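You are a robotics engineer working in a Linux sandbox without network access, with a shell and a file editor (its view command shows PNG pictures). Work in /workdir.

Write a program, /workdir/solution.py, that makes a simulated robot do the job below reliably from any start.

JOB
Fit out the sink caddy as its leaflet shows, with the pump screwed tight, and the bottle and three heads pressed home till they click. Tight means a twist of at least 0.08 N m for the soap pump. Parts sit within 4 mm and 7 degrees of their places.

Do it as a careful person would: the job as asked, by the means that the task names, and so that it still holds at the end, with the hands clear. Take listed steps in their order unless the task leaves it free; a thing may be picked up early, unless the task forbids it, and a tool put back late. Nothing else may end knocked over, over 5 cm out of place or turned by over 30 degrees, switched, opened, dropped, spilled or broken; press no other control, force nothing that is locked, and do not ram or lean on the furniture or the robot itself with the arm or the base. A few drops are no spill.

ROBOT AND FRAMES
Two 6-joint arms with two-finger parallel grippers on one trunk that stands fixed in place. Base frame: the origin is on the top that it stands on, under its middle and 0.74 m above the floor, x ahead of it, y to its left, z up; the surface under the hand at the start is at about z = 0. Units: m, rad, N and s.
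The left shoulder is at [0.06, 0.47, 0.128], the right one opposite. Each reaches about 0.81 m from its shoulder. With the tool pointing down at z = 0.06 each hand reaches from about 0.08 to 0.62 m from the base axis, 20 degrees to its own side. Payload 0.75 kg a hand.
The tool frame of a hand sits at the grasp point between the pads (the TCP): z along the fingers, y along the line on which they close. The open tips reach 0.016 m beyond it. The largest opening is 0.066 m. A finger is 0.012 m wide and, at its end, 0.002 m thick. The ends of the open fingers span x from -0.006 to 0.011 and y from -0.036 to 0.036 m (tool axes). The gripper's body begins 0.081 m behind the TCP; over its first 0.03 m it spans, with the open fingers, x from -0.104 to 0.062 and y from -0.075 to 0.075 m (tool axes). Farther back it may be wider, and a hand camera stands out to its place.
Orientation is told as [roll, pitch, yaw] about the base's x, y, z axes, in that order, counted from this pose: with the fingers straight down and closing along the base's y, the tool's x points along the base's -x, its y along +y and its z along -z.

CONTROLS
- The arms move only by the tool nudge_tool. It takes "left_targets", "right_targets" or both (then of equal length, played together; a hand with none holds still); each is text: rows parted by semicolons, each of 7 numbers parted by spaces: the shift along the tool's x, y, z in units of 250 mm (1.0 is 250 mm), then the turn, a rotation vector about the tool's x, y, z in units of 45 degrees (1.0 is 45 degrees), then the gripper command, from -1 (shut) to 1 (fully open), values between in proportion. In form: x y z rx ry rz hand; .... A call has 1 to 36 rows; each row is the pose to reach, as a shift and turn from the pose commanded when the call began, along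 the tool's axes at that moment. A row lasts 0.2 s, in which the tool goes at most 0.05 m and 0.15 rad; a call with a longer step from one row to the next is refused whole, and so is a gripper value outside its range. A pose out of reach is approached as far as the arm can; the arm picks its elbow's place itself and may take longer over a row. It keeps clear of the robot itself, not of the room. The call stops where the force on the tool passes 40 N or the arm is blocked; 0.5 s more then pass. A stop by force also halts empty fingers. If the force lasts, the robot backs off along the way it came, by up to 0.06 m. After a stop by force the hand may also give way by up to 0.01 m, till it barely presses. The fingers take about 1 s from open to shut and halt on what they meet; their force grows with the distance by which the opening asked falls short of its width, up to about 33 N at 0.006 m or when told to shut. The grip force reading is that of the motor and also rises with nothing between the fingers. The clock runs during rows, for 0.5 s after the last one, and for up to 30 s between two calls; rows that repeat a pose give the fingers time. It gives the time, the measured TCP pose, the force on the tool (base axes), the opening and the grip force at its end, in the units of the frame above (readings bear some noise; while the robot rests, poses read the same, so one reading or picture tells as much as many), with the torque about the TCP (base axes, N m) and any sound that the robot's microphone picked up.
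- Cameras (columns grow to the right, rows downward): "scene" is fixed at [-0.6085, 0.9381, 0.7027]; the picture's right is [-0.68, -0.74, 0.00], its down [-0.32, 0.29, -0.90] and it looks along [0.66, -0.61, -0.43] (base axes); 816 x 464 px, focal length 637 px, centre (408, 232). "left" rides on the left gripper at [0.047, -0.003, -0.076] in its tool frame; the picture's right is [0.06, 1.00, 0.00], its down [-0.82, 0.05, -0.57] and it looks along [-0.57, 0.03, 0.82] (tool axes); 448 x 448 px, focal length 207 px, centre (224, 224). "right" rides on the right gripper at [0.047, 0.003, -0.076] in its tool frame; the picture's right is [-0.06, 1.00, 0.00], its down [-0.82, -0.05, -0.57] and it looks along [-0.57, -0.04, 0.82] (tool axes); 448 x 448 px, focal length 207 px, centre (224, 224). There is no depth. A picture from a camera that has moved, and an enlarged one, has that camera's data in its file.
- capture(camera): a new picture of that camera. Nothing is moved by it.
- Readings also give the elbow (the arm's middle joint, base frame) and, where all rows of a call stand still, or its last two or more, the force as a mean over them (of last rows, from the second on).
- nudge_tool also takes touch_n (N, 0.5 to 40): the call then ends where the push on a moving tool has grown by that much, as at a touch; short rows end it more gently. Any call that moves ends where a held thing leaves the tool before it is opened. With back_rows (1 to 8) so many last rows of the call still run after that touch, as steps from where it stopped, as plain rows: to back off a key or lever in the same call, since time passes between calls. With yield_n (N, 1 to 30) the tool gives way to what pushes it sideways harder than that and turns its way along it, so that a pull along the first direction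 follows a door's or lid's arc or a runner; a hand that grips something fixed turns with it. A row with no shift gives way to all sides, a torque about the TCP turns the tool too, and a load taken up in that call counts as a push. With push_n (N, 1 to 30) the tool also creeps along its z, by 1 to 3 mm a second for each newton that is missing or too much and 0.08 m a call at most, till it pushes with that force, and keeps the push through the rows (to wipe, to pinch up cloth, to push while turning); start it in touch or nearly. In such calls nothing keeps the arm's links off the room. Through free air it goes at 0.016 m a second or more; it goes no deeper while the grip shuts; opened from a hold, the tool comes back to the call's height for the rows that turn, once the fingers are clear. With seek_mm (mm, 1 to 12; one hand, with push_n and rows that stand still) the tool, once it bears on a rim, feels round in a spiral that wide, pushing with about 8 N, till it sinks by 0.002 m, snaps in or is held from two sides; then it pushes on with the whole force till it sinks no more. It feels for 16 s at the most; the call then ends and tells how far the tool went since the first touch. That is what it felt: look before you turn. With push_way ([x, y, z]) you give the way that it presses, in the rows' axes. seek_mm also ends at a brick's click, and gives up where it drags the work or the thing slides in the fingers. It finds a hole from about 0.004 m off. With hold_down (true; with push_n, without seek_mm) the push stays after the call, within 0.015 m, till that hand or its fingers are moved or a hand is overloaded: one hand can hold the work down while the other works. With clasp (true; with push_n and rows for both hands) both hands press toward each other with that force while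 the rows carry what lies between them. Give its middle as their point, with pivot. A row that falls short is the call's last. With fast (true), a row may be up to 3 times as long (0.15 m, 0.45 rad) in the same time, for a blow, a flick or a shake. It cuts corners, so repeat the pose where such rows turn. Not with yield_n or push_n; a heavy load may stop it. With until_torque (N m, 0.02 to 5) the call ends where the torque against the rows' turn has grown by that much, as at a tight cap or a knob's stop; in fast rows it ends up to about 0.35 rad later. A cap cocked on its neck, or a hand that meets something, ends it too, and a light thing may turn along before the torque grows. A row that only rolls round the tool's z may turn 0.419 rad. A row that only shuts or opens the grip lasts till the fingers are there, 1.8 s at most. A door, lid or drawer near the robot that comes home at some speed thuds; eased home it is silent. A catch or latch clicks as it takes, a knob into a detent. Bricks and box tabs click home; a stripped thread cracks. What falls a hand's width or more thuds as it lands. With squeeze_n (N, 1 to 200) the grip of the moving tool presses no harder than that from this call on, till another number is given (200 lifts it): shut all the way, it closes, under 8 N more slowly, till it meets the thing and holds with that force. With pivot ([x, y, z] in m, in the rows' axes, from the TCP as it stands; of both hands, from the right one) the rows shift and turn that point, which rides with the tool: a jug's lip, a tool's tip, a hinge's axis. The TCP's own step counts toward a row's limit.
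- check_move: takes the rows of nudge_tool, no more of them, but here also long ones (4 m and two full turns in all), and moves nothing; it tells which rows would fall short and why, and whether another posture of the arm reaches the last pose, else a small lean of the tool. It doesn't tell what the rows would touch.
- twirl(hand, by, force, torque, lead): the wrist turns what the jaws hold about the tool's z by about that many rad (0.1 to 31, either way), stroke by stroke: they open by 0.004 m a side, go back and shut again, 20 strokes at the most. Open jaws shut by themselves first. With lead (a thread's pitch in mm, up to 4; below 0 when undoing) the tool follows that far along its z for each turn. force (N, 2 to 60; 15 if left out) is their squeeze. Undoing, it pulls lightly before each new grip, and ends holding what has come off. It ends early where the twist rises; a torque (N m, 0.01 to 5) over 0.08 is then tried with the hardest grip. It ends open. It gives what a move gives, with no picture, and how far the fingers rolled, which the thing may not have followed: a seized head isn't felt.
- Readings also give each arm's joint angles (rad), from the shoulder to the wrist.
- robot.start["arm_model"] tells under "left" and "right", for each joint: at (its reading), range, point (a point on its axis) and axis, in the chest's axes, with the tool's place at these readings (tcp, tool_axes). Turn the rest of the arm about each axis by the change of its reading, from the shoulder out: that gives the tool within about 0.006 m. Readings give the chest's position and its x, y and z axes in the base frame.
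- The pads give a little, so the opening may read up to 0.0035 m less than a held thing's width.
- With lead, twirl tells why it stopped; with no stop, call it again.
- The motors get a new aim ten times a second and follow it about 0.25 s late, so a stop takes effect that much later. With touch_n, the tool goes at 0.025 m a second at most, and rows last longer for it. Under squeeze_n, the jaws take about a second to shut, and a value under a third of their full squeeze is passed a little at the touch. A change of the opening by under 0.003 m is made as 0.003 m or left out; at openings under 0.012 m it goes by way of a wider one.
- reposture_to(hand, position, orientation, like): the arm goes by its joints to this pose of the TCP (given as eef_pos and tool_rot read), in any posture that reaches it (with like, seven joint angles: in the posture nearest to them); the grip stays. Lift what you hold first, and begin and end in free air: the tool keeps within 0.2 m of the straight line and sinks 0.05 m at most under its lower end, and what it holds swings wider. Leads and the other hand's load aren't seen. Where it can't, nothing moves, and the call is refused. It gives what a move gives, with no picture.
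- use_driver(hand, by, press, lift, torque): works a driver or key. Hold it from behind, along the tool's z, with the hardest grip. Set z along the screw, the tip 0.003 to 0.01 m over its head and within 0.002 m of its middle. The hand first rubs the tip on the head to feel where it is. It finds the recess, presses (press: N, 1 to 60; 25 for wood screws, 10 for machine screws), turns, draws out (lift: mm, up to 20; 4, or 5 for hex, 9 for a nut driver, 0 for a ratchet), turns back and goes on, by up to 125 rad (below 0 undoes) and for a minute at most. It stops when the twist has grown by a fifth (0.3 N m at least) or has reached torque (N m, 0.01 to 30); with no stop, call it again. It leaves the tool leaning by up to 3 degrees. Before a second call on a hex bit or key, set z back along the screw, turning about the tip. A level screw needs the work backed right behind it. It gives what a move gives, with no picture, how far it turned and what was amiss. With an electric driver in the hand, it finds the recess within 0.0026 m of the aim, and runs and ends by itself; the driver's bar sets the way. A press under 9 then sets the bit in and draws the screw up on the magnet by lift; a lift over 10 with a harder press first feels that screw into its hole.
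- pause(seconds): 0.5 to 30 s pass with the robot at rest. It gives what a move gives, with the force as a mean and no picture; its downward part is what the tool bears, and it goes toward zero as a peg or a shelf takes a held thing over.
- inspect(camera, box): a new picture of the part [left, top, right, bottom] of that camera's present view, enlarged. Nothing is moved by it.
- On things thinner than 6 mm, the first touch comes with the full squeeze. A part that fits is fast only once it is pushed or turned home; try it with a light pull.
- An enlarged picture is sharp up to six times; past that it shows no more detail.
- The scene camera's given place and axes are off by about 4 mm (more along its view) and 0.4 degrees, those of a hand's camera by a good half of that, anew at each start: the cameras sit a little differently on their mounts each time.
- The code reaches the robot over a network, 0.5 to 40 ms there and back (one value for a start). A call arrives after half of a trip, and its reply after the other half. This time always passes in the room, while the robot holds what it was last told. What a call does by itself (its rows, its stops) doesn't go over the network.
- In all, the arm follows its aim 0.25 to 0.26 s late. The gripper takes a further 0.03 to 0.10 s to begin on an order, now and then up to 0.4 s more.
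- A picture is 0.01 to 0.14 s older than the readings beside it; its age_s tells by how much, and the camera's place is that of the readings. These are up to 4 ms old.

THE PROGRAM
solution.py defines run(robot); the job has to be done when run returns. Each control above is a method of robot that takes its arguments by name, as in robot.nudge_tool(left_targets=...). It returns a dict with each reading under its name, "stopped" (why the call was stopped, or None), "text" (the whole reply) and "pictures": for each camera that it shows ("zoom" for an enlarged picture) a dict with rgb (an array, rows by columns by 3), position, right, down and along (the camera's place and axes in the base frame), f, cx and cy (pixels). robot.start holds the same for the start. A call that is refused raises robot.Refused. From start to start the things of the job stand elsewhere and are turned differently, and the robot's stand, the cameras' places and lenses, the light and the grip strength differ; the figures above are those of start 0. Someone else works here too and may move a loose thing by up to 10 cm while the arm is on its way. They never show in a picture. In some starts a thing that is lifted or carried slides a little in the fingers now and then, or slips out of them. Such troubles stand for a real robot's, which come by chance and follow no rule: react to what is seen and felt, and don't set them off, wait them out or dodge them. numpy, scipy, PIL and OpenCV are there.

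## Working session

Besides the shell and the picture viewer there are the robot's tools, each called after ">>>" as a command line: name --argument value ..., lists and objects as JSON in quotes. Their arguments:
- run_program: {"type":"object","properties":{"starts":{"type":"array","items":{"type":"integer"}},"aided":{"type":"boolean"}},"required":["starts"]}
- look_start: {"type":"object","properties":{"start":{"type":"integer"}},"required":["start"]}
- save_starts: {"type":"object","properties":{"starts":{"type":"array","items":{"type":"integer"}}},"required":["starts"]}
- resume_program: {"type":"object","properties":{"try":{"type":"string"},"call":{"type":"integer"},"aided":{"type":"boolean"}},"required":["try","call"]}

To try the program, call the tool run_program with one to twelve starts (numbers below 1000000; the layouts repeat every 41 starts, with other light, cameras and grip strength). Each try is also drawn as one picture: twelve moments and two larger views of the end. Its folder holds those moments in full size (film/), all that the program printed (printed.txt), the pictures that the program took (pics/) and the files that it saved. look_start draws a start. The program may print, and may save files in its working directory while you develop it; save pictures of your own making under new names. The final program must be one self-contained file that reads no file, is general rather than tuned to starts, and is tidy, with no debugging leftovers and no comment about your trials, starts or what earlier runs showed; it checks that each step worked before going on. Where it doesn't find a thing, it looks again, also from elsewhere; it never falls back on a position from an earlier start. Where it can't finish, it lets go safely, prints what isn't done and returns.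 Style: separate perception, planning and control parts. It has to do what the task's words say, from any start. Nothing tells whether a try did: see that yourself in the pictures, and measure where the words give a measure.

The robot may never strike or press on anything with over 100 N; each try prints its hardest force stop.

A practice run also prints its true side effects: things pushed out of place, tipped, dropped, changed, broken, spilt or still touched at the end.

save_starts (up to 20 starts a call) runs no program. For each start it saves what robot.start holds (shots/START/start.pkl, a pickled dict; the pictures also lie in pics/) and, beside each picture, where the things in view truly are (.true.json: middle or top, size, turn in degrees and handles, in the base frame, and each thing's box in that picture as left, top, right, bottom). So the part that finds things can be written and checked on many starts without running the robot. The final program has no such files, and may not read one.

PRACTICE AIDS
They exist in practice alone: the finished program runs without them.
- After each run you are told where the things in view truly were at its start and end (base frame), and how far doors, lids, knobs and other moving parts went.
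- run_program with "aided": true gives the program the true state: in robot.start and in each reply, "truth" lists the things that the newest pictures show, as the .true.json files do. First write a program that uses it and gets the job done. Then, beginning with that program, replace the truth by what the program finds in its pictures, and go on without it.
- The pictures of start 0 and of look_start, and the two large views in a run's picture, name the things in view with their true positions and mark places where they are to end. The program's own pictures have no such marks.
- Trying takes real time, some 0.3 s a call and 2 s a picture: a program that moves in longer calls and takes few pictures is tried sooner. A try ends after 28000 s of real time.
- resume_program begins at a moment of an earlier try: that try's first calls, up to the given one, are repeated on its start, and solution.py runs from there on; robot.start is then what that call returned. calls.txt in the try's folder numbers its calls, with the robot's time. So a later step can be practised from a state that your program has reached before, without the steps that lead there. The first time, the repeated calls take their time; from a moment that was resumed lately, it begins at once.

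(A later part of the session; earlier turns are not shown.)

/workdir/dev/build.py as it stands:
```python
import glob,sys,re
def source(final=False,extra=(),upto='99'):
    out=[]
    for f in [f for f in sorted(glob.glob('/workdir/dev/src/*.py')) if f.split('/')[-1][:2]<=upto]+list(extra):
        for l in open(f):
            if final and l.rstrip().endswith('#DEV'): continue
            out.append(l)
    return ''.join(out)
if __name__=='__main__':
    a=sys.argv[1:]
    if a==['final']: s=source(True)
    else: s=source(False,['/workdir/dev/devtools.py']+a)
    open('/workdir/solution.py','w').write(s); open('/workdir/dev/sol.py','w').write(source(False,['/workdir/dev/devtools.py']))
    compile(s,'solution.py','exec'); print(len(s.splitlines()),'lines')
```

```bash
cd /workdir && python3 dev/build.py final && sed -n 1,530p solution.py
```

```text
2954 lines
"""Fits out the sink caddy in the order of its leaflet.

Perception fits known shapes to the edges in the pictures and calibrates both arms on the caddy.
Planning chooses hands, grasps, regrasps and free paths. Control carries them out and checks them.
Poses are 4 x 4 matrices in the base frame (m, rad); shapes are given in mm.
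"""
import itertools
from collections import namedtuple
from contextlib import suppress
from dataclasses import dataclass
from functools import cached_property, lru_cache

import cv2
import numpy as np
from scipy.optimize import least_squares
from scipy.spatial import ConvexHull
from scipy.spatial.transform import Rotation

MM = 0.001
DEG = np.pi / 180
UP = np.array([0.0, 0.0, 1.0])
SIDES = ("left", "right")


class Trouble(Exception):
    """A step did not work as planned; the caller looks again and decides what to do."""


class Stuck(Trouble):
    """A step did not work, although everything is where it was thought to be."""


class OutOfReach(Stuck):
    """The robot will not go to a pose."""


# ======================================================================================
# Geometry
# ======================================================================================

def pose(rotation=None, position=(0, 0, 0)):
    T = np.eye(4)
    if rotation is not None:
        T[:3, :3] = rotation
    T[:3, 3] = position
    return T


def shift(x=0.0, y=0.0, z=0.0):
    return pose(None, (x, y, z))


def spin(axis, angle):
    """The pose (or stack of poses) that turns by angle about coordinate axis 0, 1 or 2."""
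    angle = np.asarray(angle, float)
    T = np.zeros(angle.shape + (4, 4))
    i, j = (axis + 1) % 3, (axis + 2) % 3
    T[..., 3, 3] = T[..., axis, axis] = 1
    T[..., i, i] = T[..., j, j] = np.cos(angle)
    T[..., j, i] = np.sin(angle)
    T[..., i, j] = -np.sin(angle)
    return T


def inverse(T):
    return np.linalg.inv(T)


def apply(T, points):
    """Points carried by a pose, or by each of a stack of poses."""
    points = np.asarray(points, float)
    if points.ndim == 1:
        return T[..., :3, :3] @ points + T[..., :3, 3]
    return points @ np.swapaxes(T[..., :3, :3], -1, -2) + T[..., None, :3, 3]


def rotation_of(vector):
    return cv2.Rodrigues(np.array(vector, float))[0]


def vector_of(rotation):
    half = 0.5 * np.array([rotation[2, 1] - rotation[1, 2], rotation[0, 2] - rotation[2, 0],
                           rotation[1, 0] - rotation[0, 1]])
    sine, cosine = length(half), (np.trace(rotation) - 1) / 2
    if cosine < -0.99:
        return cv2.Rodrigues(np.ascontiguousarray(rotation))[0].ravel()
    return half * (np.arctan2(sine, cosine) / sine if sine > 1e-9 else 1.0)


def nudged(T, twist):
    """T shifted by twist[:3] and turned about its own origin by twist[3:] (base axes)."""
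    return pose(rotation_of(twist[3:]) @ T[:3, :3], T[:3, 3] + twist[:3])


def twist_between(A, B):
    return np.r_[B[:3, 3] - A[:3, 3], vector_of(B[:3, :3] @ A[:3, :3].T)]


def raised(T, height):
    return shift(z=height) @ T


def length(v):
    return np.sqrt(np.sum(np.square(v), axis=-1))


def unit(v):
    return v / np.maximum(length(v), 1e-12)[..., None]


def angle_between(a, b):
    return np.arccos(np.clip(np.sum(unit(a) * unit(b), axis=-1), -1, 1))


DOWNWARD = spin(1, np.pi)


def ring(z, half_x, half_y=None, radius=None, count=48):
    """Corner points of a level rounded rectangle; a circle if only half_x is given."""
    half_y = half_x if half_y is None else half_y
    radius = min(half_x, half_y) if radius is None else radius
    angle = (np.arange(count) + 0.5) * 2 * np.pi / count
    c, s = np.cos(angle), np.sin(angle)
    reach = radius / np.cos(np.pi / max(count, 24))
    return np.c_[np.sign(c) * (half_x - radius) + reach * c,
                 np.sign(s) * (half_y - radius) + reach * s, np.full(count, z)]


def loft(*rings, at=np.eye(4)):
    """A convex piece through rings (the arguments of ring), as a function of the fineness."""
    return lambda count: apply(at, np.vstack([ring(*r, count=count) for r in rings]))


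def rounded(low, high, half_x, half_y, corner, edge, at=np.eye(4)):
    """A box with rounded upright corners and rounded top and bottom edges."""
    rings = []
    for angle in np.arange(4) * 30 * DEG:
        inset, rise = edge * (1 - np.sin(angle)), edge * (1 - np.cos(angle))
        size = (half_x - inset, half_y - inset, max(corner - inset, 0.05))
        rings += [(low + rise, *size), (high - rise, *size)]
    return loft(*rings, at=at)


def corners(*points):
    """A convex piece given by its corner points."""
    return lambda count: np.array(points, float)


def box(x, y, z):
    return corners(*itertools.product(x, y, z))


class Solids:
    """Convex pieces, each as the planes that bound it and a ball around it."""

    def __init__(self, planes, sizes, centres, radii):
        self.planes, self.sizes, self.centres, self.radii = planes, sizes, centres, radii

    @classmethod
    def around(cls, clouds):
        planes = [np.unique(ConvexHull(c).equations.round(6) + 0.0, axis=0) for c in clouds]
        centres = np.array([(c.min(0) + c.max(0)) / 2 for c in clouds])
        radii = np.array([length(c - m).max() for c, m in zip(clouds, centres)])
        return cls(np.vstack(planes), np.array([len(p) for p in planes]), centres, radii)

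    @classmethod
    def joined(cls, groups):
        names = ("planes", "sizes", "centres", "radii")
        return cls(*(np.concatenate([getattr(g, name) for g in groups]) for name in names))

    def placed(self, T, grow=0.0):
        planes = self.planes @ inverse(T) - [0, 0, 0, grow]
        return Solids(planes, self.sizes, apply(T, self.centres), self.radii + max(2 * grow, 0))

    def pieces(self):
        return np.split(self.planes, np.cumsum(self.sizes)[:-1])

    def distance(self, points):
        """A lower bound of each point's distance from each piece; negative inside."""
        side = points @ self.planes[:, :3].T + self.planes[:, 3]
        return np.maximum.reduceat(side, np.cumsum(self.sizes) - self.sizes, axis=-1)

    def hide(self, points, eye):
        """Which of the points cannot be seen from eye."""
        hidden = np.zeros(len(points), bool)
        rays = points - eye
        to_centre = self.centres - eye
        along = np.clip(rays @ to_centre.T / np.sum(rays * rays, 1)[:, None], 0, 1)
        near = np.sum(to_centre ** 2, 1) - along * (2 * rays @ to_centre.T) \
            + along ** 2 * np.sum(rays * rays, 1)[:, None] < self.radii ** 2
        ends = np.cumsum(self.sizes)
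        for k in np.flatnonzero(near.any(0)):
            rows = np.flatnonzero(near[:, k] & ~hidden)
            planes = self.planes[ends[k] - self.sizes[k]:ends[k]]
            at_point = points[rows] @ planes[:, :3].T + planes[:, 3]
            at_eye = planes[:, :3] @ eye + planes[:, 3]
            if at_eye.max() < 0:
                continue
            cross = at_point / (at_point - at_eye + 1e-12)
            enter = np.where(at_point > 0, np.where(at_eye > 0, 2.0, cross), 0.0).max(1)
            leave = np.where((at_point <= 0) & (at_eye > 0), cross, 1.0).min(1)
            hidden[rows] = enter < leave
        return hidden


class Shape:
    """A rigid thing: convex pieces, and closed lines (marks) on its upward faces. Above the height
    `bristles` it consists of tufts with dark gaps between them."""

    def __init__(self, pieces, marks=(), bristles=np.inf):
        self.pieces, self.marks, self.bristles = pieces, marks, bristles

    @cached_property
    def clouds(self):
        return [piece(16) * MM for piece in self.pieces]

    @cached_property
    def solids(self):
        return Solids.around(self.clouds)

    @cached_property
    def points(self):
        return np.vstack(self.clouds)

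    @cached_property
    def centre(self):
        return (self.points.min(0) + self.points.max(0)) / 2

    @cached_property
    def radius(self):
        return length(self.points - self.centre).max()

    def skin(self, spacing):
        """Points about this far apart all over the surface, and the normals there."""
        points, normals = [], []
        for cloud in self.clouds:
            hull = ConvexHull(cloud)
            for triangle, plane in zip(cloud[hull.simplices], hull.equations):
                steps = int(length(triangle - np.roll(triangle, 1, 0)).max() / spacing * 1.5) + 1
                i, j = np.triu_indices(steps + 1)
                points.append(np.c_[i, j - i, steps - j] / steps @ triangle)
                normals.append(np.tile(plane[:3], (len(i), 1)))
        points, normals = np.vstack(points), np.vstack(normals)
        outside = self.solids.distance(points + 0.3 * MM * normals).min(1) > 0
        points, normals = points[outside], normals[outside]
        order = np.argsort(-length(points - self.centre))
        keep = order[np.unique(np.round(points[order] / spacing), axis=0, return_index=True)[1]]
        return points[keep], normals[keep]

    @cached_property
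    def edges(self):
        """Samples on all edges: point, direction, the normals of both faces, sharpness and the
        spacing up to which the sample is used. Any leading part is an even choice."""
        fine = [piece(48) * MM for piece in self.pieces]
        solids = Solids.around(fine)
        lines = []
        for k, cloud in enumerate(fine):
            hull = ConvexHull(cloud)
            normals = hull.equations[:, :3]
            face, corner = np.nonzero(hull.neighbors > np.arange(len(normals))[:, None])
            other = hull.neighbors[face, corner]
            bend = angle_between(normals[face], normals[other])
            ends = [cloud[hull.simplices[face, (corner + i) % 3]] for i in (1, 2)]
            lines.append(np.c_[ends[0], ends[1], normals[face], normals[other], bend > 40 * DEG,
                               np.full(len(bend), k)][bend > DEG])
        for mark in self.marks:
            rest = np.tile([0, 0, 1, 0, 0, 1, 1, -1], (len(mark), 1))
            lines.append(np.c_[mark * MM, np.roll(mark, -1, 0) * MM, rest])
        lines = np.vstack(lines)
        span = length(lines[:, 3:6] - lines[:, :3])
        counts = np.ceil(span / (1.5 * MM)).astype(int)
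        index = np.repeat(np.arange(len(lines)), counts)
        share = np.concatenate([(np.arange(n) + 0.5) / n for n in counts])
        lines = lines[index]
        run = lines[:, 3:6] - lines[:, :3]
        points = lines[:, :3] + share[:, None] * run
        buried = (solids.distance(points) < 0.05 * MM) & (np.arange(len(fine)) != lines[:, 13:])
        spacing = (span / counts)[index] / ((np.arange(len(index)) * 0.618034 + 0.3) % 1 + 1e-6)
        order = np.argsort(-spacing)
        order = order[~buried.any(1)[order] | (lines[order, 13] < 0)]
        return (points[order], unit(run[order]), lines[order, 6:9], lines[order, 9:12],
                lines[order, 12] > 0, spacing[order])

    @cached_property
    def core(self):
        return self.solids.placed(np.eye(4), -0.25 * MM)

    def outline(self, T, eye, spacing):
        """Points and directions (own frame) of the edges that show from eye when it stands at T."""
        eye = apply(inverse(T), eye)
        count = np.searchsorted(-self.edges[5], -spacing)
        points, ways, first, second, sharp, _ = (a[:count] for a in self.edges)
        sight = eye - points
        front, back = np.sum(first * sight, 1) > 0, np.sum(second * sight, 1) > 0
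        keep = np.flatnonzero((front != back) | (sharp & front))
        keep = keep[np.abs(np.sum(unit(sight[keep]) * ways[keep], 1)) < 0.93]
        keep = keep[~self.core.hide(points[keep], eye)]
        return points[keep], ways[keep]

    def scaled(self, factors):
        return Shape([lambda count, piece=piece: piece(count) * factors for piece in self.pieces])


# ======================================================================================
# The things of the job and the robot's own shape. A part's z is up when it is fitted.
# ======================================================================================

RIM, FLOOR, OPEN = 42 * MM, 10, 66 * MM
Edges = namedtuple("Edges", "near far right left")
SMALLEST_TABLE = Edges(-0.055, 0.63, -0.56, 0.56)
BOTTLE_X, SLOT_X, PAD_X, HOLE_X = -113, (-39.5, -4.5), (-57, -22, 13), (62, 118)


def pad_well():
    """The rim of the pads' well with the notches for the dividers."""
    line = ring(42, 50, 30, 3, count=16) + [-22, 0, 0]
    notches = np.array([[x + dx, y, 42] for x in SLOT_X[::-1]
                        for dx, y in ((2.3, 30), (2.3, 35), (-2.3, 35), (-2.3, 30))])
    return np.vstack([line[:4], notches, line[4:12], notches[::-1] * [1, -1, 1], line[12:]])


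def handle(top):
    return Shape([loft((0, 9.8), (2.2, 12.85), (40.4, 12.85), (56, 8.4)), loft((56, 8.4), (top - 24, 8.4)),
                  loft((top - 24, 8.4), (top - 12, 10.95)), loft((top - 12, 5.4), (top - 3, 5.4), (top, 3.5))])


CADDY = Shape([loft((0, 150, 44, 12), (42, 150, 44, 12))],
              [ring(42, 27.5, 27.5, 3, count=16) + [BOTTLE_X, 0, 0], pad_well()]
              + [ring(42, 13.5) + [x, 0, 0] for x in HOLE_X])
BLOCK = Shape([loft((0, 75, 44, 6), (24, 75, 44, 6)), loft((24, 20), (68, 20), at=shift(50))],
              [ring(68, 4.5) + [50, 0, 0]])
TOWER = Shape(BLOCK.pieces[1:], BLOCK.marks)
LEAFLET = Shape([corners(*[(x, y, z) for x in (-210, 210) for y, z in ((-96, 2), (-93, 0), (49, 265), (52, 263))]),
                 box((-210, 210), (-93, 96), (0, 2))])
DIVIDER = Shape([rounded(0, 56, 1.9, 34.4, 1.5, 1.5)])
BOTTLE = Shape([rounded(0, 81.8, 26.8, 26.8, 5, 5), loft((81.8, 11.9), (96, 11.9))], [ring(96, 9)])
PUMP = Shape([loft((0, 1), (3, 3), (62, 3)), loft((62, 17), (82, 17)), loft((82, 8), (92, 8)),
              loft((92, 4.6), (101, 4.6), (104, 2.5))])
PUMP_HEAD = Shape([loft((0, 12.9), (20.7, 12.9)), rounded(12, 19.5, 15, 4.9, 1.2, 1.2, at=shift(24.8))])
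DISH_HANDLE, CUP_HANDLE = handle(107), handle(127)
DISH_HEAD = Shape([loft((0, 15.1), (20.6, 15.1)), loft((20.6, 20.7), (25.6, 20.7)),
                   loft((25.6, 18.2), (42.1, 20.4), (42.7, 20.24), (43.14, 19.8), (43.3, 19.2))], bristles=26 * MM)
CUP_HEAD = Shape([loft((0, 15), (17, 15)), loft((17, 17), (20.5, 20), (54, 20), (60, 14))])
PAD = Shape([rounded(-12.4, 12.4, 42.3, 27.6, 6.5, 6, at=shift(z=42.5) @ spin(1, np.pi / 2))])

FINGER = Shape([corners((-6, 0, 16.5), (6, 0, 16.5), (-6, 2, 16.5), (6, 2, 16.5), *[
    (x, y, z) for x, z in ((-25, -54), (27, -48), (-19, -70), (19, -70)) for y in (8, 26)])])
PALM = Shape([box((-19, 19), (-75, 75), (-95, -70)), box((-35, 25), (-20, 20), (-135, -95)),
              box((-30, 25), (-36, 36), (-200, -135)), box((38, 63), (-12, 12), (-91, -67)),
              box((-112, -35), (-23, 23), (-138, -95))])


@dataclass(eq=False)
class Hold:
    """A way to grip a part: the tool's pose in the part's frame and the width between the pads."""
    tool: np.ndarray
    width: float
    cost: float = 0.0

    @property
    def gap(self):
        return min(self.width + 12 * MM, OPEN)


def holds(height, back, width, leans, headings=(0,), cost=0.0, aside=0, frame=np.eye(4)):
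    """Holds aimed at a point of the z axis of the frame (the part's own if left out), or aside (mm)
    of it, leaning about the closing line by each of the leans (degrees) either way. back (mm) keeps
    the TCP short of that point."""
    return [Hold(frame @ spin(2, heading * DEG) @ shift(np.sign(lean) * aside * MM, 0, height * MM)
                 @ spin(1, lean * DEG) @ DOWNWARD @ shift(z=-back * MM), width * MM, cost)
            for heading in headings for lean in sorted({*leans, *(-a for a in leans)})]


def pushes(height, gap, headings=(0,)):
    """Holds in which the fingertips, this far apart (mm), stand just over a face at this height."""
    return holds(height, 19, gap - 12, (0, 15, 30), headings)


def lying(height, side=0):
    """The rest of a part whose axis lies level at this height (mm)."""
    return shift(z=height * MM) @ spin(1, np.pi / 2) @ spin(2, side * DEG)


def upturned(height):
    """The rest of a part of this height (mm) that stands on its head."""
    return shift(z=height * MM) @ spin(1, np.pi)


@dataclass(eq=False)
class Kind:
    """What is known about a sort of thing. turns: how often it looks the same in a full turn
    about its z. rests: its usual poses on a table; it may be set down in the first `stable` of them.
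    spills: further poses, after a fall and on the way back from one.
    mouth: the height of the rim with which it meets its parent last. telltale: a piece that tells
    which way round it stands."""
    shape: Shape
    turns: int = 1
    rests: tuple = (np.eye(4),)
    holds: list = ()
    stable: int = 1
    reversible: bool = False
    soft: bool = False
    mouth: float = 0.0
    pushes: list = ()
    telltale: Shape = None
    spills: tuple = ()

    @cached_property
    def symmetries(self):
        turned = spin(2, np.arange(self.turns) * 2 * np.pi / self.turns)
        over = shift(*self.shape.centre) @ spin(1, np.pi) @ shift(*-self.shape.centre)
        return np.concatenate([turned, turned @ over]) if self.reversible else turned

    def lip(self, T):
        """The middle of the mouth when it stands at T, whichever way up."""
        return apply(T, UP * (self.mouth if T[2, 2] > -0.5 else 2 * self.shape.centre[2]))

    def repeats(self, T):
        """How often it looks the same in a full turn about the vertical when it rests at T."""
        return self.turns if abs(T[2, 2]) > 0.9 else 1 + self.reversible


ROUND = 24
STANDING = np.eye(4)
ASIDE = [shift(z=10.35 * MM) @ spin(2, turn * DEG) @ spin(0, np.pi / 2) for turn in (-12, 192)]
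LEANS = (0, 15, 30, 42, 54, 70, 90)


def handle_kind(shape, neck):
    return Kind(shape, ROUND, (STANDING,), holds(neck, 0, 17, LEANS[:5]) + holds(neck - 6, 8, 17, LEANS[3:], cost=0.2)
                + holds(25, 6, 26, (90, 115), cost=0.5), spills=(lying(12.85),))


KINDS = {
    "caddy": Kind(CADDY),
    "block": Kind(BLOCK, telltale=TOWER),
    "leaflet": Kind(LEAFLET),
    "divider": Kind(DIVIDER, 2, (lying(1.9),),
                    holds(50, 8.5, 4, LEANS[:4], (90,)) + holds(28, 32, 4, (42, 54), (90,), 0.3)
                    + holds(28, 28, 4, (70, 90), (90,), 0.3) + holds(49, 8.5, 4, (1, 15, 30, 42, 54), (90,), 0.2, 20)
                    + holds(0, 18, 56, (0, 12), (90, 270), frame=shift(z=28 * MM) @ spin(1, np.pi / 2)),
                    stable=0, reversible=True, spills=(STANDING, lying(34.4, 90))),
    "bottle": Kind(BOTTLE, 4, (STANDING, lying(26.8)), holds(61, 3, 54, LEANS) + holds(41, 8, 54, (90,), cost=0.2)
                   + holds(22, 3, 54, (90, 110, 126), cost=0.3), stable=2, pushes=pushes(81.8, 34) + pushes(81.8, 46, (45,))),
    "pump": Kind(PUMP, ROUND, (lying(17),), holds(73, 9, 34, LEANS) + holds(51, 4, 6, (90, 115), cost=0.4)
                 + holds(91, 6, 16, (90,), cost=0.4), mouth=62 * MM),
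    "pump head": Kind(PUMP_HEAD, 1, (STANDING,), holds(14, 6, 26, LEANS[:4], (0, 25, 155, 180, 205, 335))
                      + holds(14, 12, 53, (42, 48), (78, 102, 258, 282), 0.8, frame=shift(13.5 * MM))
                      + holds(11, 12.5, 53, (132, 138), (78, 102, 258, 282), 0.8, frame=shift(13.5 * MM))
                      + holds(10.35, 10, 26, (180, 160), (0, 180), 0.8) + holds(0, 8, 21, (0, 20), (0,), 0.8, frame=ASIDE[0])
                      + holds(0, 8, 21, (0, 20), (0,), 0.8, frame=ASIDE[1]),
                      pushes=pushes(20.7, 12, range(0, 360, 45)), spills=(lying(12.9, 78), lying(12.9, -78), upturned(20.7))),
    "dish handle": handle_kind(DISH_HANDLE, 73),
    "cup handle": handle_kind(CUP_HANDLE, 84),
    "dish head": Kind(DISH_HEAD, ROUND, (STANDING,), holds(24, 6, 42, (*LEANS, 126, 138, 180)),
                      pushes=pushes(43.3, 12), spills=(lying(21), upturned(43.3))),
    "cup head": Kind(CUP_HEAD, ROUND, (STANDING, lying(20)), holds(38, 3, 40, LEANS) + holds(32, 10, 40, (90,), cost=0.2)
                     + holds(8, 8, 30, (90, 110, 135), cost=0.4), stable=2, pushes=pushes(60, 12), spills=(upturned(60),)),
    "pad": Kind(PAD, 2, (STANDING, lying(12.4), lying(27.6, 90)), holds(68, 10, 55, (7, 22, *LEANS)) + holds(74, 10, 55, (0, 7, 12, 18, 24), cost=0.2)
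                + holds(42.5, 10, 55, (70, 90), cost=0.1) + holds(68, 6, 25, LEANS[3:], (90,), 0.5),
                stable=2, reversible=True, soft=True),
}


@dataclass(eq=False)
class Thing:
    """A thing on the table. paints names, for each piece of its shape, the main colour and then
    lesser ones. A part has a seat: its pose on its parent once fitted; entry is how far above the
    seat it first meets anything. rider_of is the thing that it now stands in or on, and packed its
    pose in the packing block for as long as it is there. fast: it has clicked or is screwed tight.
    sought: it has been searched for before, so it may have fallen since; last: about where it was
    lost; perched: it has fallen onto or against other things."""
    name: str
    kind: Kind
    paints: tuple
    parent: "Thing" = None
    seat: np.ndarray = None
    entry: float = 0.0
    fastening: str = None
    pose: np.ndarray = None
    rider_of: "Thing" = None
    packed: np.ndarray = None
    fast: bool = False
    fitted: bool = False
    sought: bool = False
    last: np.ndarray = None
    perched: bool = False

    @property
    def shape(self):
        return self.kind.shape

    @property
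    def guided(self):
        """Whether the walls of the caddy guide it on its way in."""
        return self.parent.name == "caddy" and not self.kind.soft

    @property
    def depth(self):
        """How far it has to be lifted straight up to come free."""
        return 8 * MM + (self.entry if self.rider_of is self.parent else 20 * MM * bool(self.rider_of or self.perched))


def kit():
    """The caddy, block and leaflet, then the parts in the leaflet's order."""
    things = {name: Thing(name, KINDS[name], tuple(paints.split(","))) for name, paints in (
        ("caddy", "white black"), ("leaflet", "white tan black red pink orange yellow blue sky"), ("block", "tan white, tan"))}

    def add(name, kind, paints, parent, x, z, entry, fastening=None):
        things[name] = Thing(name, KINDS[kind], tuple(paints.split(",")), things[parent],
                             shift(x * MM, 0, z * MM), entry * MM, fastening)

    for name, x, packed in zip(("first divider", "second divider"), SLOT_X, (0, -45)):
        add(name, "divider", "white", "caddy", x, FLOOR, 42 - FLOOR)
        things[name].packed = shift(packed * MM, 0, 4 * MM)
    add("bottle", "bottle", "orange white tan black, orange", "caddy", BOTTLE_X, FLOOR, 42 - FLOOR, "click")
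    add("pump", "pump", "white, black, black, white", "bottle", 0, 21, 75, "screw")
    add("pump head", "pump head", "black", "pump", 0, 92, 12, "click")
    add("dish handle", "dish handle", "white", "caddy", HOLE_X[0], FLOOR, 42 - FLOOR)
    add("cup handle", "cup handle", "pink", "caddy", HOLE_X[1], FLOOR, 42 - FLOOR)
    add("dish head", "dish head", "white, white, sky white blue black", "dish handle", 0, 95, 12, "click")
    add("cup head", "cup head", "pink", "cup handle", 0, 115, 12, "click")
    for colour, x in zip(("blue", "yellow", "red"), PAD_X):
        add(colour + " pad", "pad", colour + " white" + {"blue": " sky", "yellow": " tan", "red": ""}[colour],
            "caddy", x, FLOOR, 56)
    return things


HOVER = 80 * MM
```

```bash
cd /workdir && sed -n 530,1000p solution.py
```

```text
class Kinematics:
    """One arm's geometry: a waist, two links in an upright plane and a three-axis wrist.
    base, offsets and mount hold what calibration finds; they start out as the robot tells."""

    def __init__(self, side, start):
        model = start["arm_model"][side]
        points, angles = np.array(model["point"]), model["at"]
        self.sign = np.sign(model["axis"][0][2])
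        self.limits = np.delete(model["range"], 2, axis=0).T
        self.shoulder = points[1] + start["chest position"]
        upper = points[3] - points[1]
        self.upper, self.fore = length(upper), length(points[5] - points[3])
        self.hand = length(np.array(model["tcp"]) - points[5])
        self.crook = np.arctan2(length(upper[:2]), upper[2]) - angles[1]
        self.told_base = pose(None, self.shoulder)
        self.told_mount = inverse(read_pose(start, side)) @ camera_pose(start["pictures"][side])
        self.set_errors(np.zeros(18))

    def set_errors(self, errors):
        self.errors = errors
        self.base, self.offsets = nudged(self.told_base, errors[:6]), errors[6:12]
        self.mount = nudged(self.told_mount, errors[12:])

    def chain(self, base, q):
        q, s = np.moveaxis(np.asarray(q), -1, 0), self.sign
        upper = base @ spin(2, s * q[0]) @ spin(1, q[1] + self.crook)
        fore = upper @ shift(z=self.upper) @ spin(1, q[2] - self.crook)
        wrist = fore @ shift(z=self.fore) @ spin(2, s * q[3]) @ spin(1, q[4])
        return upper, fore, wrist, wrist @ spin(2, s * q[5]) @ shift(z=self.hand)

    def links(self, q):
        """True frames of upper arm, forearm, wrist and tool at these joint readings."""
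        return self.chain(self.base, q + self.offsets)

    def tool(self, q):
        return self.links(q)[3]

    def told_tool(self, q):
        """The tool's pose as the robot itself reckons it."""
        return self.chain(self.told_base, q)[3]

    def axes(self, q):
        """The six joints' directions and a point on each."""
        upper, fore, wrist, tool = self.links(q)
        waist = self.sign * self.base[:3, 2] + np.zeros_like(tool[..., :3, 2])
        ways = [waist, upper[..., :3, 1], upper[..., :3, 1], self.sign * fore[..., :3, 2], wrist[..., :3, 1],
                self.sign * tool[..., :3, 2]]
        return np.stack(ways, -2), np.stack([T[..., :3, 3] for T in (upper, upper, fore, fore, wrist, wrist)], -2)

    def jacobian(self, q, point=None):
        ways, origins = self.axes(q)
        point = self.tool(q)[:3, 3] if point is None else point
        return np.vstack([np.cross(ways, point - origins).T, ways.T])

    def droop(self, q):
        """How far each joint sags off its command, and how far friction lets it lag either way."""
        upper, fore, _, tool = self.links(q)
        ways, origins = self.axes(q)
        masses = ((0.8, apply(upper, 0.2 * UP), 2), (0.75, apply(fore, 0.17 * UP), 3),
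                  (0.9, apply(tool, [-0.012, 0, -0.12]), 6))
        torque = sum(np.sum(ways * np.cross(point[..., None, :] - origins, -9.81 * mass * UP), -1)
                     * (np.arange(6) < borne) for mass, point, borne in masses)
        return (torque * [0, 2.5, 2.2, 13, 5, 0] * 1e-3,
                (np.abs(torque) * [0, 1.3, 1.8, 0, 0, 0] + [2.2, 3.0, 0.6, 3.5, 3.5, 3.0]) * 1e-3)

    def solve(self, T):
        """Joint readings that truly bring the tool to T (a pose or a stack), and how much room
        (rad) is left to the nearest limit or singular posture; negative if out of reach."""
        T = inverse(self.base) @ T
        wrist = T[..., :3, 3] - self.hand * T[..., :3, 2]
        heading = np.arctan2(wrist[..., 1], wrist[..., 0])
        cosine = (length(wrist) ** 2 - self.upper ** 2 - self.fore ** 2) / (2 * self.upper * self.fore)
        bend = np.arccos(np.clip(cosine, -1, 1))
        out = length(wrist[..., :2])
        lean = np.arctan2(out, wrist[..., 2]) \
            - np.arctan2(self.fore * np.sin(bend), self.upper + self.fore * np.cos(bend))
        M = spin(1, -lean - bend) @ spin(2, -heading) @ T
        s = self.sign
        q = np.stack([s * heading, lean - self.crook, bend + self.crook,
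                      s * np.arctan2(M[..., 1, 2], M[..., 0, 2]), np.arccos(np.clip(M[..., 2, 2], -1, 1)),
                      s * np.arctan2(M[..., 2, 1], -M[..., 2, 0])], -1) - self.offsets
        room = np.minimum(q - self.limits[0], self.limits[1] - q).min(-1)
        awkward = np.minimum.reduce([bend - 0.2, q[..., 4] - 0.25, 2.3 - np.abs(q[..., 3]),
                                     2.0 - np.abs(heading), 5 * (out - 0.12), lean + 0.45])
        return q, np.minimum(room, awkward)

    def within_reach(self, tool, pivot, most):
        """The tool (a pose or a stack), leaned about the pivot by up to most (rad) where the arm
        would otherwise be stretched."""
        wrist = tool[..., :3, 3] - self.hand * tool[..., :3, 2]
        out = wrist - self.base[:3, 3]
        axis = np.cross(unit(out), wrist - pivot)
        lean = np.clip((length(out) - 0.988 * (self.upper + self.fore)) / (length(axis) + 1e-6), 0, most)
        leaned = tool.copy()
        if np.any(lean):
            leaned[..., :3, 3] -= pivot
            leaned[..., :3, :] = Rotation.from_rotvec(unit(axis) * lean[..., None]).as_matrix() @ leaned[..., :3, :]
            leaned[..., :3, 3] += pivot
        return leaned

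    def backed(self, tool, distance, upward):
        """The tool drawn back along its own z (upward = 0), straight up (1) or in between."""
        moved = tool.copy()
        moved[..., :3, 3] += distance * unit(upward * UP - (1 - upward) * tool[..., :3, 2])
        return self.within_reach(moved, moved[..., :3, 3], 0.3 * distance / HOVER)

    def reach(self, poses, near=None, step=0.6):
        """Joint readings for a stack of poses that are to be passed in turn, starting from near."""
        q, room = self.solve(poses)
        if room.min() < -0.03 or np.abs(np.diff(q, axis=0, prepend=q[:1] if near is None else near[None])).max() > step:
            raise Trouble("a pose is out of the arm's reach")
        return q

    def joints(self, reading, side):
        """The joint readings, refined with the finer reading of the tool's pose."""
        q = np.delete(reading[side + "_joint angles"], 2)
        miss = twist_between(self.told_tool(q), read_pose(reading, side))
        weights = np.array([1e4, 1e4, 1e4, 2e3, 2e3, 2e3])
        J = self.jacobian(q) * weights[:, None]
        return q + np.linalg.solve(J.T @ J + np.eye(6) * 3e5, J.T @ (miss * weights))


def read_pose(reading, side):
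    roll, pitch, yaw = reading[side + "_tool_rot"]
    return shift(*reading[side + "_eef_pos"]) @ spin(2, yaw) @ spin(1, pitch) @ spin(0, roll) @ DOWNWARD


def camera_pose(picture):
    u, _, v = np.linalg.svd(np.c_[picture["right"], picture["down"], picture["along"]])
    return pose(u @ v, picture["position"])


def finger_poses(tool, gap):
    """Frames of both fingers; the second is the mirror image of the first."""
    return tool @ shift(y=gap / 2), tool @ np.diag([1.0, -1, 1, 1]) @ shift(y=gap / 2)


UPPER_ARM = Shape([corners(*[(x, y, z) for x, z in ((-30, 0), (30, 0), (-85, 320), (25, 335)) for y in (-35, 35)])])
FOREARM = Shape([box((-28, 28), (-35, 35), (-30, 325))])
FOOT = Shape([loft((-128, 110), (-118, 110)), loft((-118, 72), (-70, 72)), loft((-70, 55), (30, 55)),
              box((-200, -40), (-120, 120), (-128, -50))])
FOOT_GUARD = Shape([*FOOT.pieces, loft((-128, 103), (-41, 103))])
POLE = Shape([loft((0, 56), (30, 56), (95, 45)), corners(*[(x + dx, y, z) for x, z in ((0, 90), (-190, 650))
                                                 for dx in (-25, 25) for y in (-25, 25)])])


def arm_solids(kinematics, q, gap):
    """What one arm hides from the cameras."""
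    upper, fore, _, tool = kinematics.links(q)
    groups = [FINGER.solids.placed(T, 0.7 * MM) for T in finger_poses(tool, gap)]
    groups += [shape.solids.placed(T, 2 * MM) for shape, T in
               ((PALM, tool), (UPPER_ARM, upper), (FOREARM, fore), (FOOT, kinematics.base))]
    return Solids.joined(groups)


# ======================================================================================
# Perception: pictures, edges and the fitting of shapes
# ======================================================================================

@dataclass(eq=False)
class Station:
    """A camera standing still, with the state of the robot at that time."""
    camera: str
    joints: dict
    gaps: dict
    pose: np.ndarray = None
    robot: Solids = None


class View:
    """One picture, plain or enlarged, from a station."""

    def __init__(self, station, picture):
        self.station = station
        self.rgb = np.ascontiguousarray(picture["rgb"][..., :3])
        self.focal = picture["f"]
        self.centre = np.array([picture["cx"], picture["cy"]]) - 0.5
        self.size = np.array(self.rgb.shape[1::-1])

    @property
    def eye(self):
        return self.station.pose[:3, 3]

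    def project(self, points, camera=None):
        """Pixel places and depths of points in the base frame."""
        camera = self.station.pose if camera is None else camera
        local = (points - camera[:3, 3]) @ camera[:3, :3]
        depth = np.maximum(local[..., 2], 1e-4)
        return self.centre + self.focal * local[..., :2] / depth[..., None], depth

    def rays(self, pixels):
        local = np.c_[(pixels - self.centre) / self.focal, np.ones(len(pixels))]
        return local @ self.station.pose[:3, :3].T

    def holds(self, pixels, border=3):
        return np.all((pixels >= border) & (pixels <= self.size - 1 - border), axis=-1)

    def shows(self, points, blockers=()):
        """Which points are in the picture and hidden neither by the robot nor by the blockers."""
        seen = self.holds(self.project(points)[0])
        for solids in (self.station.robot, *blockers):
            seen[seen] = ~solids.hide(points[seen], self.eye)
        return seen

    def pixel_size(self, point):
        return self.project(point)[1] / self.focal

    def contrast(self, blur, gaps=0):
        """Brightness and two colour differences, smoothed, with dark gaps up to this wide (px) filled."""
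        mix = np.array([[0.3, 0.45, 0.25], [0.9, -0.9, 0], [-0.35, -0.35, 0.7]], np.float32)
        brush = cv2.getStructuringElement(cv2.MORPH_ELLIPSE, (int(gaps) | 1,) * 2)
        filled = cv2.morphologyEx(self.rgb, cv2.MORPH_CLOSE, brush)
        return cv2.GaussianBlur(cv2.transform(filled.astype(np.float32), mix), (0, 0), blur)


def lookup(image, pixels, border=cv2.BORDER_CONSTANT):
    """The image's values at pixel places of any array shape."""
    places = pixels.astype(np.float32).reshape(-1, pixels.shape[-2], 2)
    values = [cv2.remap(image, places[i:i + 30000], None, cv2.INTER_LINEAR, borderMode=border)
              for i in range(0, len(places), 30000)]
    return np.concatenate(values).reshape(pixels.shape[:-1] + image.shape[2:])


def edges_near(view, pixels, normals, reach, rough):
    """Up to three edges across each pixel within reach (px): their offsets and merits. Dents of
    the size rough (px) in them are passed over."""
    step = np.maximum(0.5, reach / 14)
    typical = float(np.median(step))
    stride = max(1.0, typical, rough)
    across = np.arange(-16, 17) * step[:, None]
    sideways = normals[:, None, ::-1] * [-1, 1] * (np.arange(-2, 3) * stride)[:, None]
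    places = pixels[:, None, None] + sideways[:, :, None] + (across[..., None] * normals[:, None])[:, None]
    patch = lookup(view.contrast(0.7 * stride, min(4 * rough, 50)), places, cv2.BORDER_REPLICATE)
    profile = patch.mean(1)
    slope = length(profile[:, 2:] - profile[:, :-2]) / (2 * step[:, None])
    skew = length(patch[:, 3:].mean(1) - patch[:, :2].mean(1))[:, 1:-1] / (3 * stride)
    before, here, after = slope[:, :-2], slope[:, 1:-1], slope[:, 2:]
    strength = np.where((here > before) & (here >= after), (here - 1.5 * skew[:, 1:-1]) * stride, 0)
    best = np.argsort(-strength, 1)[:, :3]
    before, here, after, strength = (np.take_along_axis(a, best, 1) for a in (before, here, after, strength))
    peak = 0.5 * (before - after) / np.minimum(before - 2 * here + after, -1e-6)
    strength = np.maximum(strength - 0.8, 0)
    merit = strength / (0.5 * strength + 0.5 * strength[:, :1] + 2.0)
    return (best - 14 + np.clip(peak, -0.5, 0.5)) * step[:, None], merit


def certainty(shift_doubt, turn_doubt, axes=np.eye(3)):
    """The information matrix of a pose with these standard deviations along and about axes."""
    frame = np.kron(np.eye(2), axes)
    doubts = np.r_[np.ones(3) * shift_doubt, np.ones(3) * turn_doubt]
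    return frame @ np.diag(doubts ** -2.0) @ frame.T


def on_table(shift_doubt, turn_doubt):
    return certainty((shift_doubt, shift_doubt, 0.02 * MM), (1e-4, 1e-4, turn_doubt))


@dataclass(eq=False)
class Guess:
    """A shape's pose while it is being fitted. prior tells how sure the first pose is, for
    shifts of the pivot (own frame) and turns about it. Fitting fills in the rest."""
    shape: Shape
    pose: np.ndarray
    prior: np.ndarray
    pivot: np.ndarray = None
    support: float = 0.0
    seen: float = 0.0

    def __post_init__(self):
        self.pivot = self.shape.centre if self.pivot is None else np.asarray(self.pivot, float)

    @property
    def frame(self):
        return self.pose @ shift(*self.pivot)


class Match:
    """The smooth or the bristly edges of one guess in one view, each with the picture's edges near it."""

    def __init__(self, guess, view, blockers, reach, bristly):
        self.guess, self.view = guess, view
        self.spacing = max(2 * MM, 3 * view.pixel_size(guess.frame[:3, 3]), guess.shape.radius / 45)
        points, ways = guess.shape.outline(guess.pose, view.eye, self.spacing)
        seen = view.shows(apply(guess.pose, points), blockers) & ((points[:, 2] > guess.shape.bristles) == bristly)
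        self.points, ways = points[seen], ways[seen]
        if len(self.points):
            self.pixels, depth = view.project(apply(guess.pose, self.points))
            ahead = view.project(apply(guess.pose, self.points + 1e-4 * ways))[0]
            self.normals = unit(ahead - self.pixels)[:, ::-1] * [-1, 1]
            self.scale = depth / view.focal
            self.offsets, self.merits = edges_near(view, self.pixels, self.normals, reach / self.scale,
                                                   bristly * MM / np.median(self.scale))

    def pull(self, width):
        """Per sample: the miss (m), how well it is matched, its standard deviation, the point
        and the direction in which moving the point changes the miss."""
        camera = self.view.station.pose
        points = apply(self.guess.pose, self.points)
        pixels = self.view.project(points)[0]
        misses = (self.offsets - np.sum((pixels - self.pixels) * self.normals, 1)[:, None]) \
            * self.scale[:, None]
        noise = np.hypot(0.45 * self.scale, 0.25 * MM)
        weights = self.merits * np.exp(-0.5 * (misses / np.maximum(width, 1.2 * noise)[:, None]) ** 2)
        total = weights.sum(1)
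        depthwise = -np.sum(self.normals * (pixels - self.view.centre), 1) / self.view.focal
        return (np.sum(weights * misses, 1) / (total + 1e-9), total / (total + 0.12),
                np.maximum(noise, width), points, np.c_[self.normals, depthwise] @ camera[:3, :3].T)


def fit(guesses, views, reaches, blockers=(), loose=None):
    """Moves the guesses, and the stations in loose (station: prior), till the edges agree.
    Each of the reaches is one round with edges sought that far. Returns, per loose station,
    the information that the pictures gave about it."""
    loose = loose or {}
    slots = {item: slice(6 * i, 6 * i + 6) for i, item in enumerate([*guesses, *loose])}
    priors = {**{g: g.prior for g in guesses}, **loose}
    frame = lambda item: item.pose if item in loose else item.frame
    origins = {item: frame(item) for item in slots}
    for reach in reaches:
        solids = {g: g.shape.solids.placed(g.pose, 0.7 * MM) for g in guesses}
        matches = [Match(g, view, [*blockers, *(solids[o] for o in guesses if o is not g)], reach, bristly)
                   for g in guesses for view in views for bristly in {False, g.shape.bristles < np.inf}]
        matches = [m for m in matches if len(m.points)]
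        for width in reach * np.array([0.5, 0.4, 0.3, 0.25, 0.2]):
            evidence, push = np.zeros((6 * len(slots),) * 2), np.zeros(6 * len(slots))
            for match in matches:
                miss, matched, noise, points, ways = match.pull(width)
                J = np.zeros((len(miss), len(push)))
                for item, sign in ((match.guess, 1), (match.view.station, -1)):
                    if item in slots:
                        J[:, slots[item]] = sign * np.c_[ways, np.cross(points - frame(item)[:3, 3], ways)]
                weighted = J.T * (0.3 * matched / noise ** 2)
                evidence += weighted @ J
                push += weighted @ miss
            total = evidence.copy()
            for item, slot in slots.items():
                total[slot, slot] += priors[item]
                push[slot] -= priors[item] @ twist_between(origins[item], frame(item))
            step = np.linalg.solve(total, push)
            for item, slot in slots.items():
                moved = nudged(frame(item), step[slot])
                item.pose = moved if item in loose else moved @ shift(*-item.pivot)
    for g in guesses:
        marks = [(m.pull(0.5 * MM)[1], m.spacing) for m in matches if m.guess is g]
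        g.seen = sum(len(a) * spacing for a, spacing in marks)
        g.support = sum(np.sum(a > 0.5) * spacing for a, spacing in marks) / max(g.seen, 1e-9)
    return {station: evidence[slots[station], slots[station]] for station in loose}


# ======================================================================================
# Perception: finding the caddy and calibrating the arms on it
# ======================================================================================

FIXED = certainty(1e-6, 1e-6)


def grain_of(image, blur):
    """Direction of the edges as (cos, sin) of its double angle, spread over blur pixels."""
    gx, gy = (cv2.Sobel(image, -1, *d, scale=1 / 8) for d in ((1, 0), (0, 1)))
    xx, yy, xy = (cv2.transform(a * b, np.ones((1, 3))) for a, b in ((gx, gx), (gy, gy), (gx, gy)))
    power = xx + yy
    scale = 1 / (0.3 * power + 0.7 * cv2.dilate(power, np.ones((3, 3))) + 3)
    return cv2.GaussianBlur(np.dstack([(yy - xx) * scale, -2 * xy * scale]), (0, 0), blur) * min(max(blur, 1), 3)


def match_caddy(view, centre, span, yaws):
    """The best fit of the caddy's top in a plan view made from the picture: merit and pose."""
    cell, half = 3 * MM, 54
    x, y = (centre[i] + cell * np.arange(-int(span[i] / cell) - half, int(span[i] / cell) + half + 1) for i in (0, 1))
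    pixels, depth = view.project(np.stack(np.broadcast_arrays(x, y[:, None], RIM), -1))
    plan = lookup(view.contrast(0.7), pixels, cv2.BORDER_REPLICATE)
    grain = grain_of(plan, 1.6) * (view.holds(pixels) & (depth > 0.05))[..., None].astype(np.float32)
    points, ways = CADDY.outline(np.eye(4), UP, cell)
    points, ways = points[points[:, 2] > RIM / 2], ways[points[:, 2] > RIM / 2]
    weights = np.where(np.abs(points[:, 1]) < 40 * MM, 1.0, 0.5)
    best = (0.0, None)
    for yaw in yaws:
        columns, rows = np.round(apply(spin(2, yaw), points)[:, :2] / cell + half).astype(int).T
        angle = 2 * (np.arctan2(ways[:, 1], ways[:, 0]) + yaw)
        template = np.zeros((2 * half + 1, 2 * half + 1, 2), np.float32)
        np.add.at(template, (rows, columns), np.c_[np.cos(angle), np.sin(angle)] * weights[:, None] / weights.sum())
        _, merit, _, (i, j) = cv2.minMaxLoc(cv2.matchTemplate(np.clip(grain, -0.5, 0.5), template, cv2.TM_CCORR))
        if merit > best[0]:
            best = (merit, shift(x[i + half], y[j + half]) @ spin(2, yaw))
    return best


@dataclass
class Sighting:
    """Where a hand camera stood in the caddy's frame at these joint readings. weight turns a
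    miss (in the camera's axes) into standard deviations."""
    side: str
    q: np.ndarray
    camera: np.ndarray
    weight: np.ndarray


def sight_caddy(views, caddy, reaches):
    """Fits the camera of these views to the caddy; None if the edges do not agree."""
    station = views[0].station
    told = station.pose
    guess = Guess(CADDY, caddy, FIXED)
    slack = (reaches[0] / (12 * MM)) ** 1.6
    information = fit([guess], views, reaches, loose={station: certainty(20 * MM * slack, 4 * DEG * slack)})[station]
    camera, station.pose = station.pose, told
    if guess.support < 0.62 or guess.seen < 0.7:
        return None
    axes = np.kron(np.eye(2), camera[:3, :3])
    doubt = np.linalg.inv(axes.T @ information @ axes + np.eye(6)) + np.linalg.inv(certainty(0.25 * MM, 0.05 * DEG))
    return Sighting(station.camera, station.joints[station.camera], inverse(caddy) @ camera,
                    np.linalg.inv(np.linalg.cholesky(doubt)))


def find_caddy(overviews):
    """The caddy's pose according to the overview that shows it best, or None."""
    matches = [(*match_caddy(views[0], (0.3, 0), (0.24, 0.38), np.arange(72) * 5 * DEG), views) for views in overviews]
    for merit, caddy, views in sorted(matches, key=lambda match: -match[0])[:5]:
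        sighting = sight_caddy(views, caddy, np.array([12, 8, 5, 3, 2]) * MM) if merit > 0.1 else None
        if sighting:
            return caddy
    return None


def locate_on_caddy(views, caddy, trusted):
    """A sighting from these views; the caddy is searched for unless the camera's pose is trusted."""
    sighting = sight_caddy(views, caddy, np.array([6, 4, 2.5, 1.5]) * MM) if trusted else None
    if sighting is None:
        yaws = np.arctan2(caddy[1, 0], caddy[0, 0]) + np.arange(-4, 5) * 2.5 * DEG
        merit, near = match_caddy(views[0], caddy[:2, 3], (0.08, 0.08), yaws)
        if merit > 0.1:
            sighting = sight_caddy(views, near, np.array([12, 8, 5, 3, 2, 1.5]) * MM)
    return sighting


def calibrate(arms, sightings, caddy):
    """Sets the errors of both arms so that they explain the sightings. Returns the caddy's pose
    and each sighting's miss in standard deviations."""
    expected = np.tile([5 * MM] * 3 + [0.01] * 3 + [0.03] * 6 + [2 * MM] * 3 + [0.005] * 3, 2)
    told = {side: [s for s in sightings if s.side == side] for side in SIDES}

    def misses(values):
        found = []
        placed = nudged(caddy, np.array([values[36], values[37], 0, 0, 0, values[38]]))
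        for side, errors in zip(SIDES, values[:36].reshape(2, 18)):
            arms[side].set_errors(errors)
            if told[side]:
                cameras = arms[side].tool(np.array([s.q for s in told[side]])) @ arms[side].mount
                gaps = inverse(cameras) @ placed @ np.array([s.camera for s in told[side]])
                twists = np.c_[gaps[:, :3, 3], gaps[:, 2, 1], gaps[:, 0, 2], gaps[:, 1, 0]]
                found += [s.weight @ twist for s, twist in zip(told[side], twists)]
        return placed, np.array(found)

    def cost(values):
        found = misses(values)[1]
        return np.r_[(found / (1 + np.sum(found ** 2, 1, keepdims=True) / 40) ** 0.4).ravel(), values[:36] / expected]

    start = np.r_[arms["left"].errors, arms["right"].errors, 0, 0, 0]
    placed, found = misses(least_squares(cost, start, x_scale=0.01, max_nfev=25).x)
    return placed, length(found)


# ======================================================================================
# Perception: finding things by their colours and silhouettes
# ======================================================================================

# Each paint is a line in the space of log(R/G), log(B/G) and log(G), counted from the table's colour.
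PAINTS = {"table": ((0, 0, -0.5), (0, 0, 0.4)), "white": ((0.12, 0.1, -0.45), (0.12, 0.1, 0.7)),
          "black": ((0.08, 0.07, -2.5), (0.08, 0.07, -0.85)), "tan": ((0.27, -0.13, -1), (0.24, -0.08, 0.1)),
          "yellow": ((0.2, -0.35, 0.1), (0.38, -1.3, -0.3)), "orange": ((0.48, -0.4, -0.3), (0.7, -1.3, -0.4)),
```

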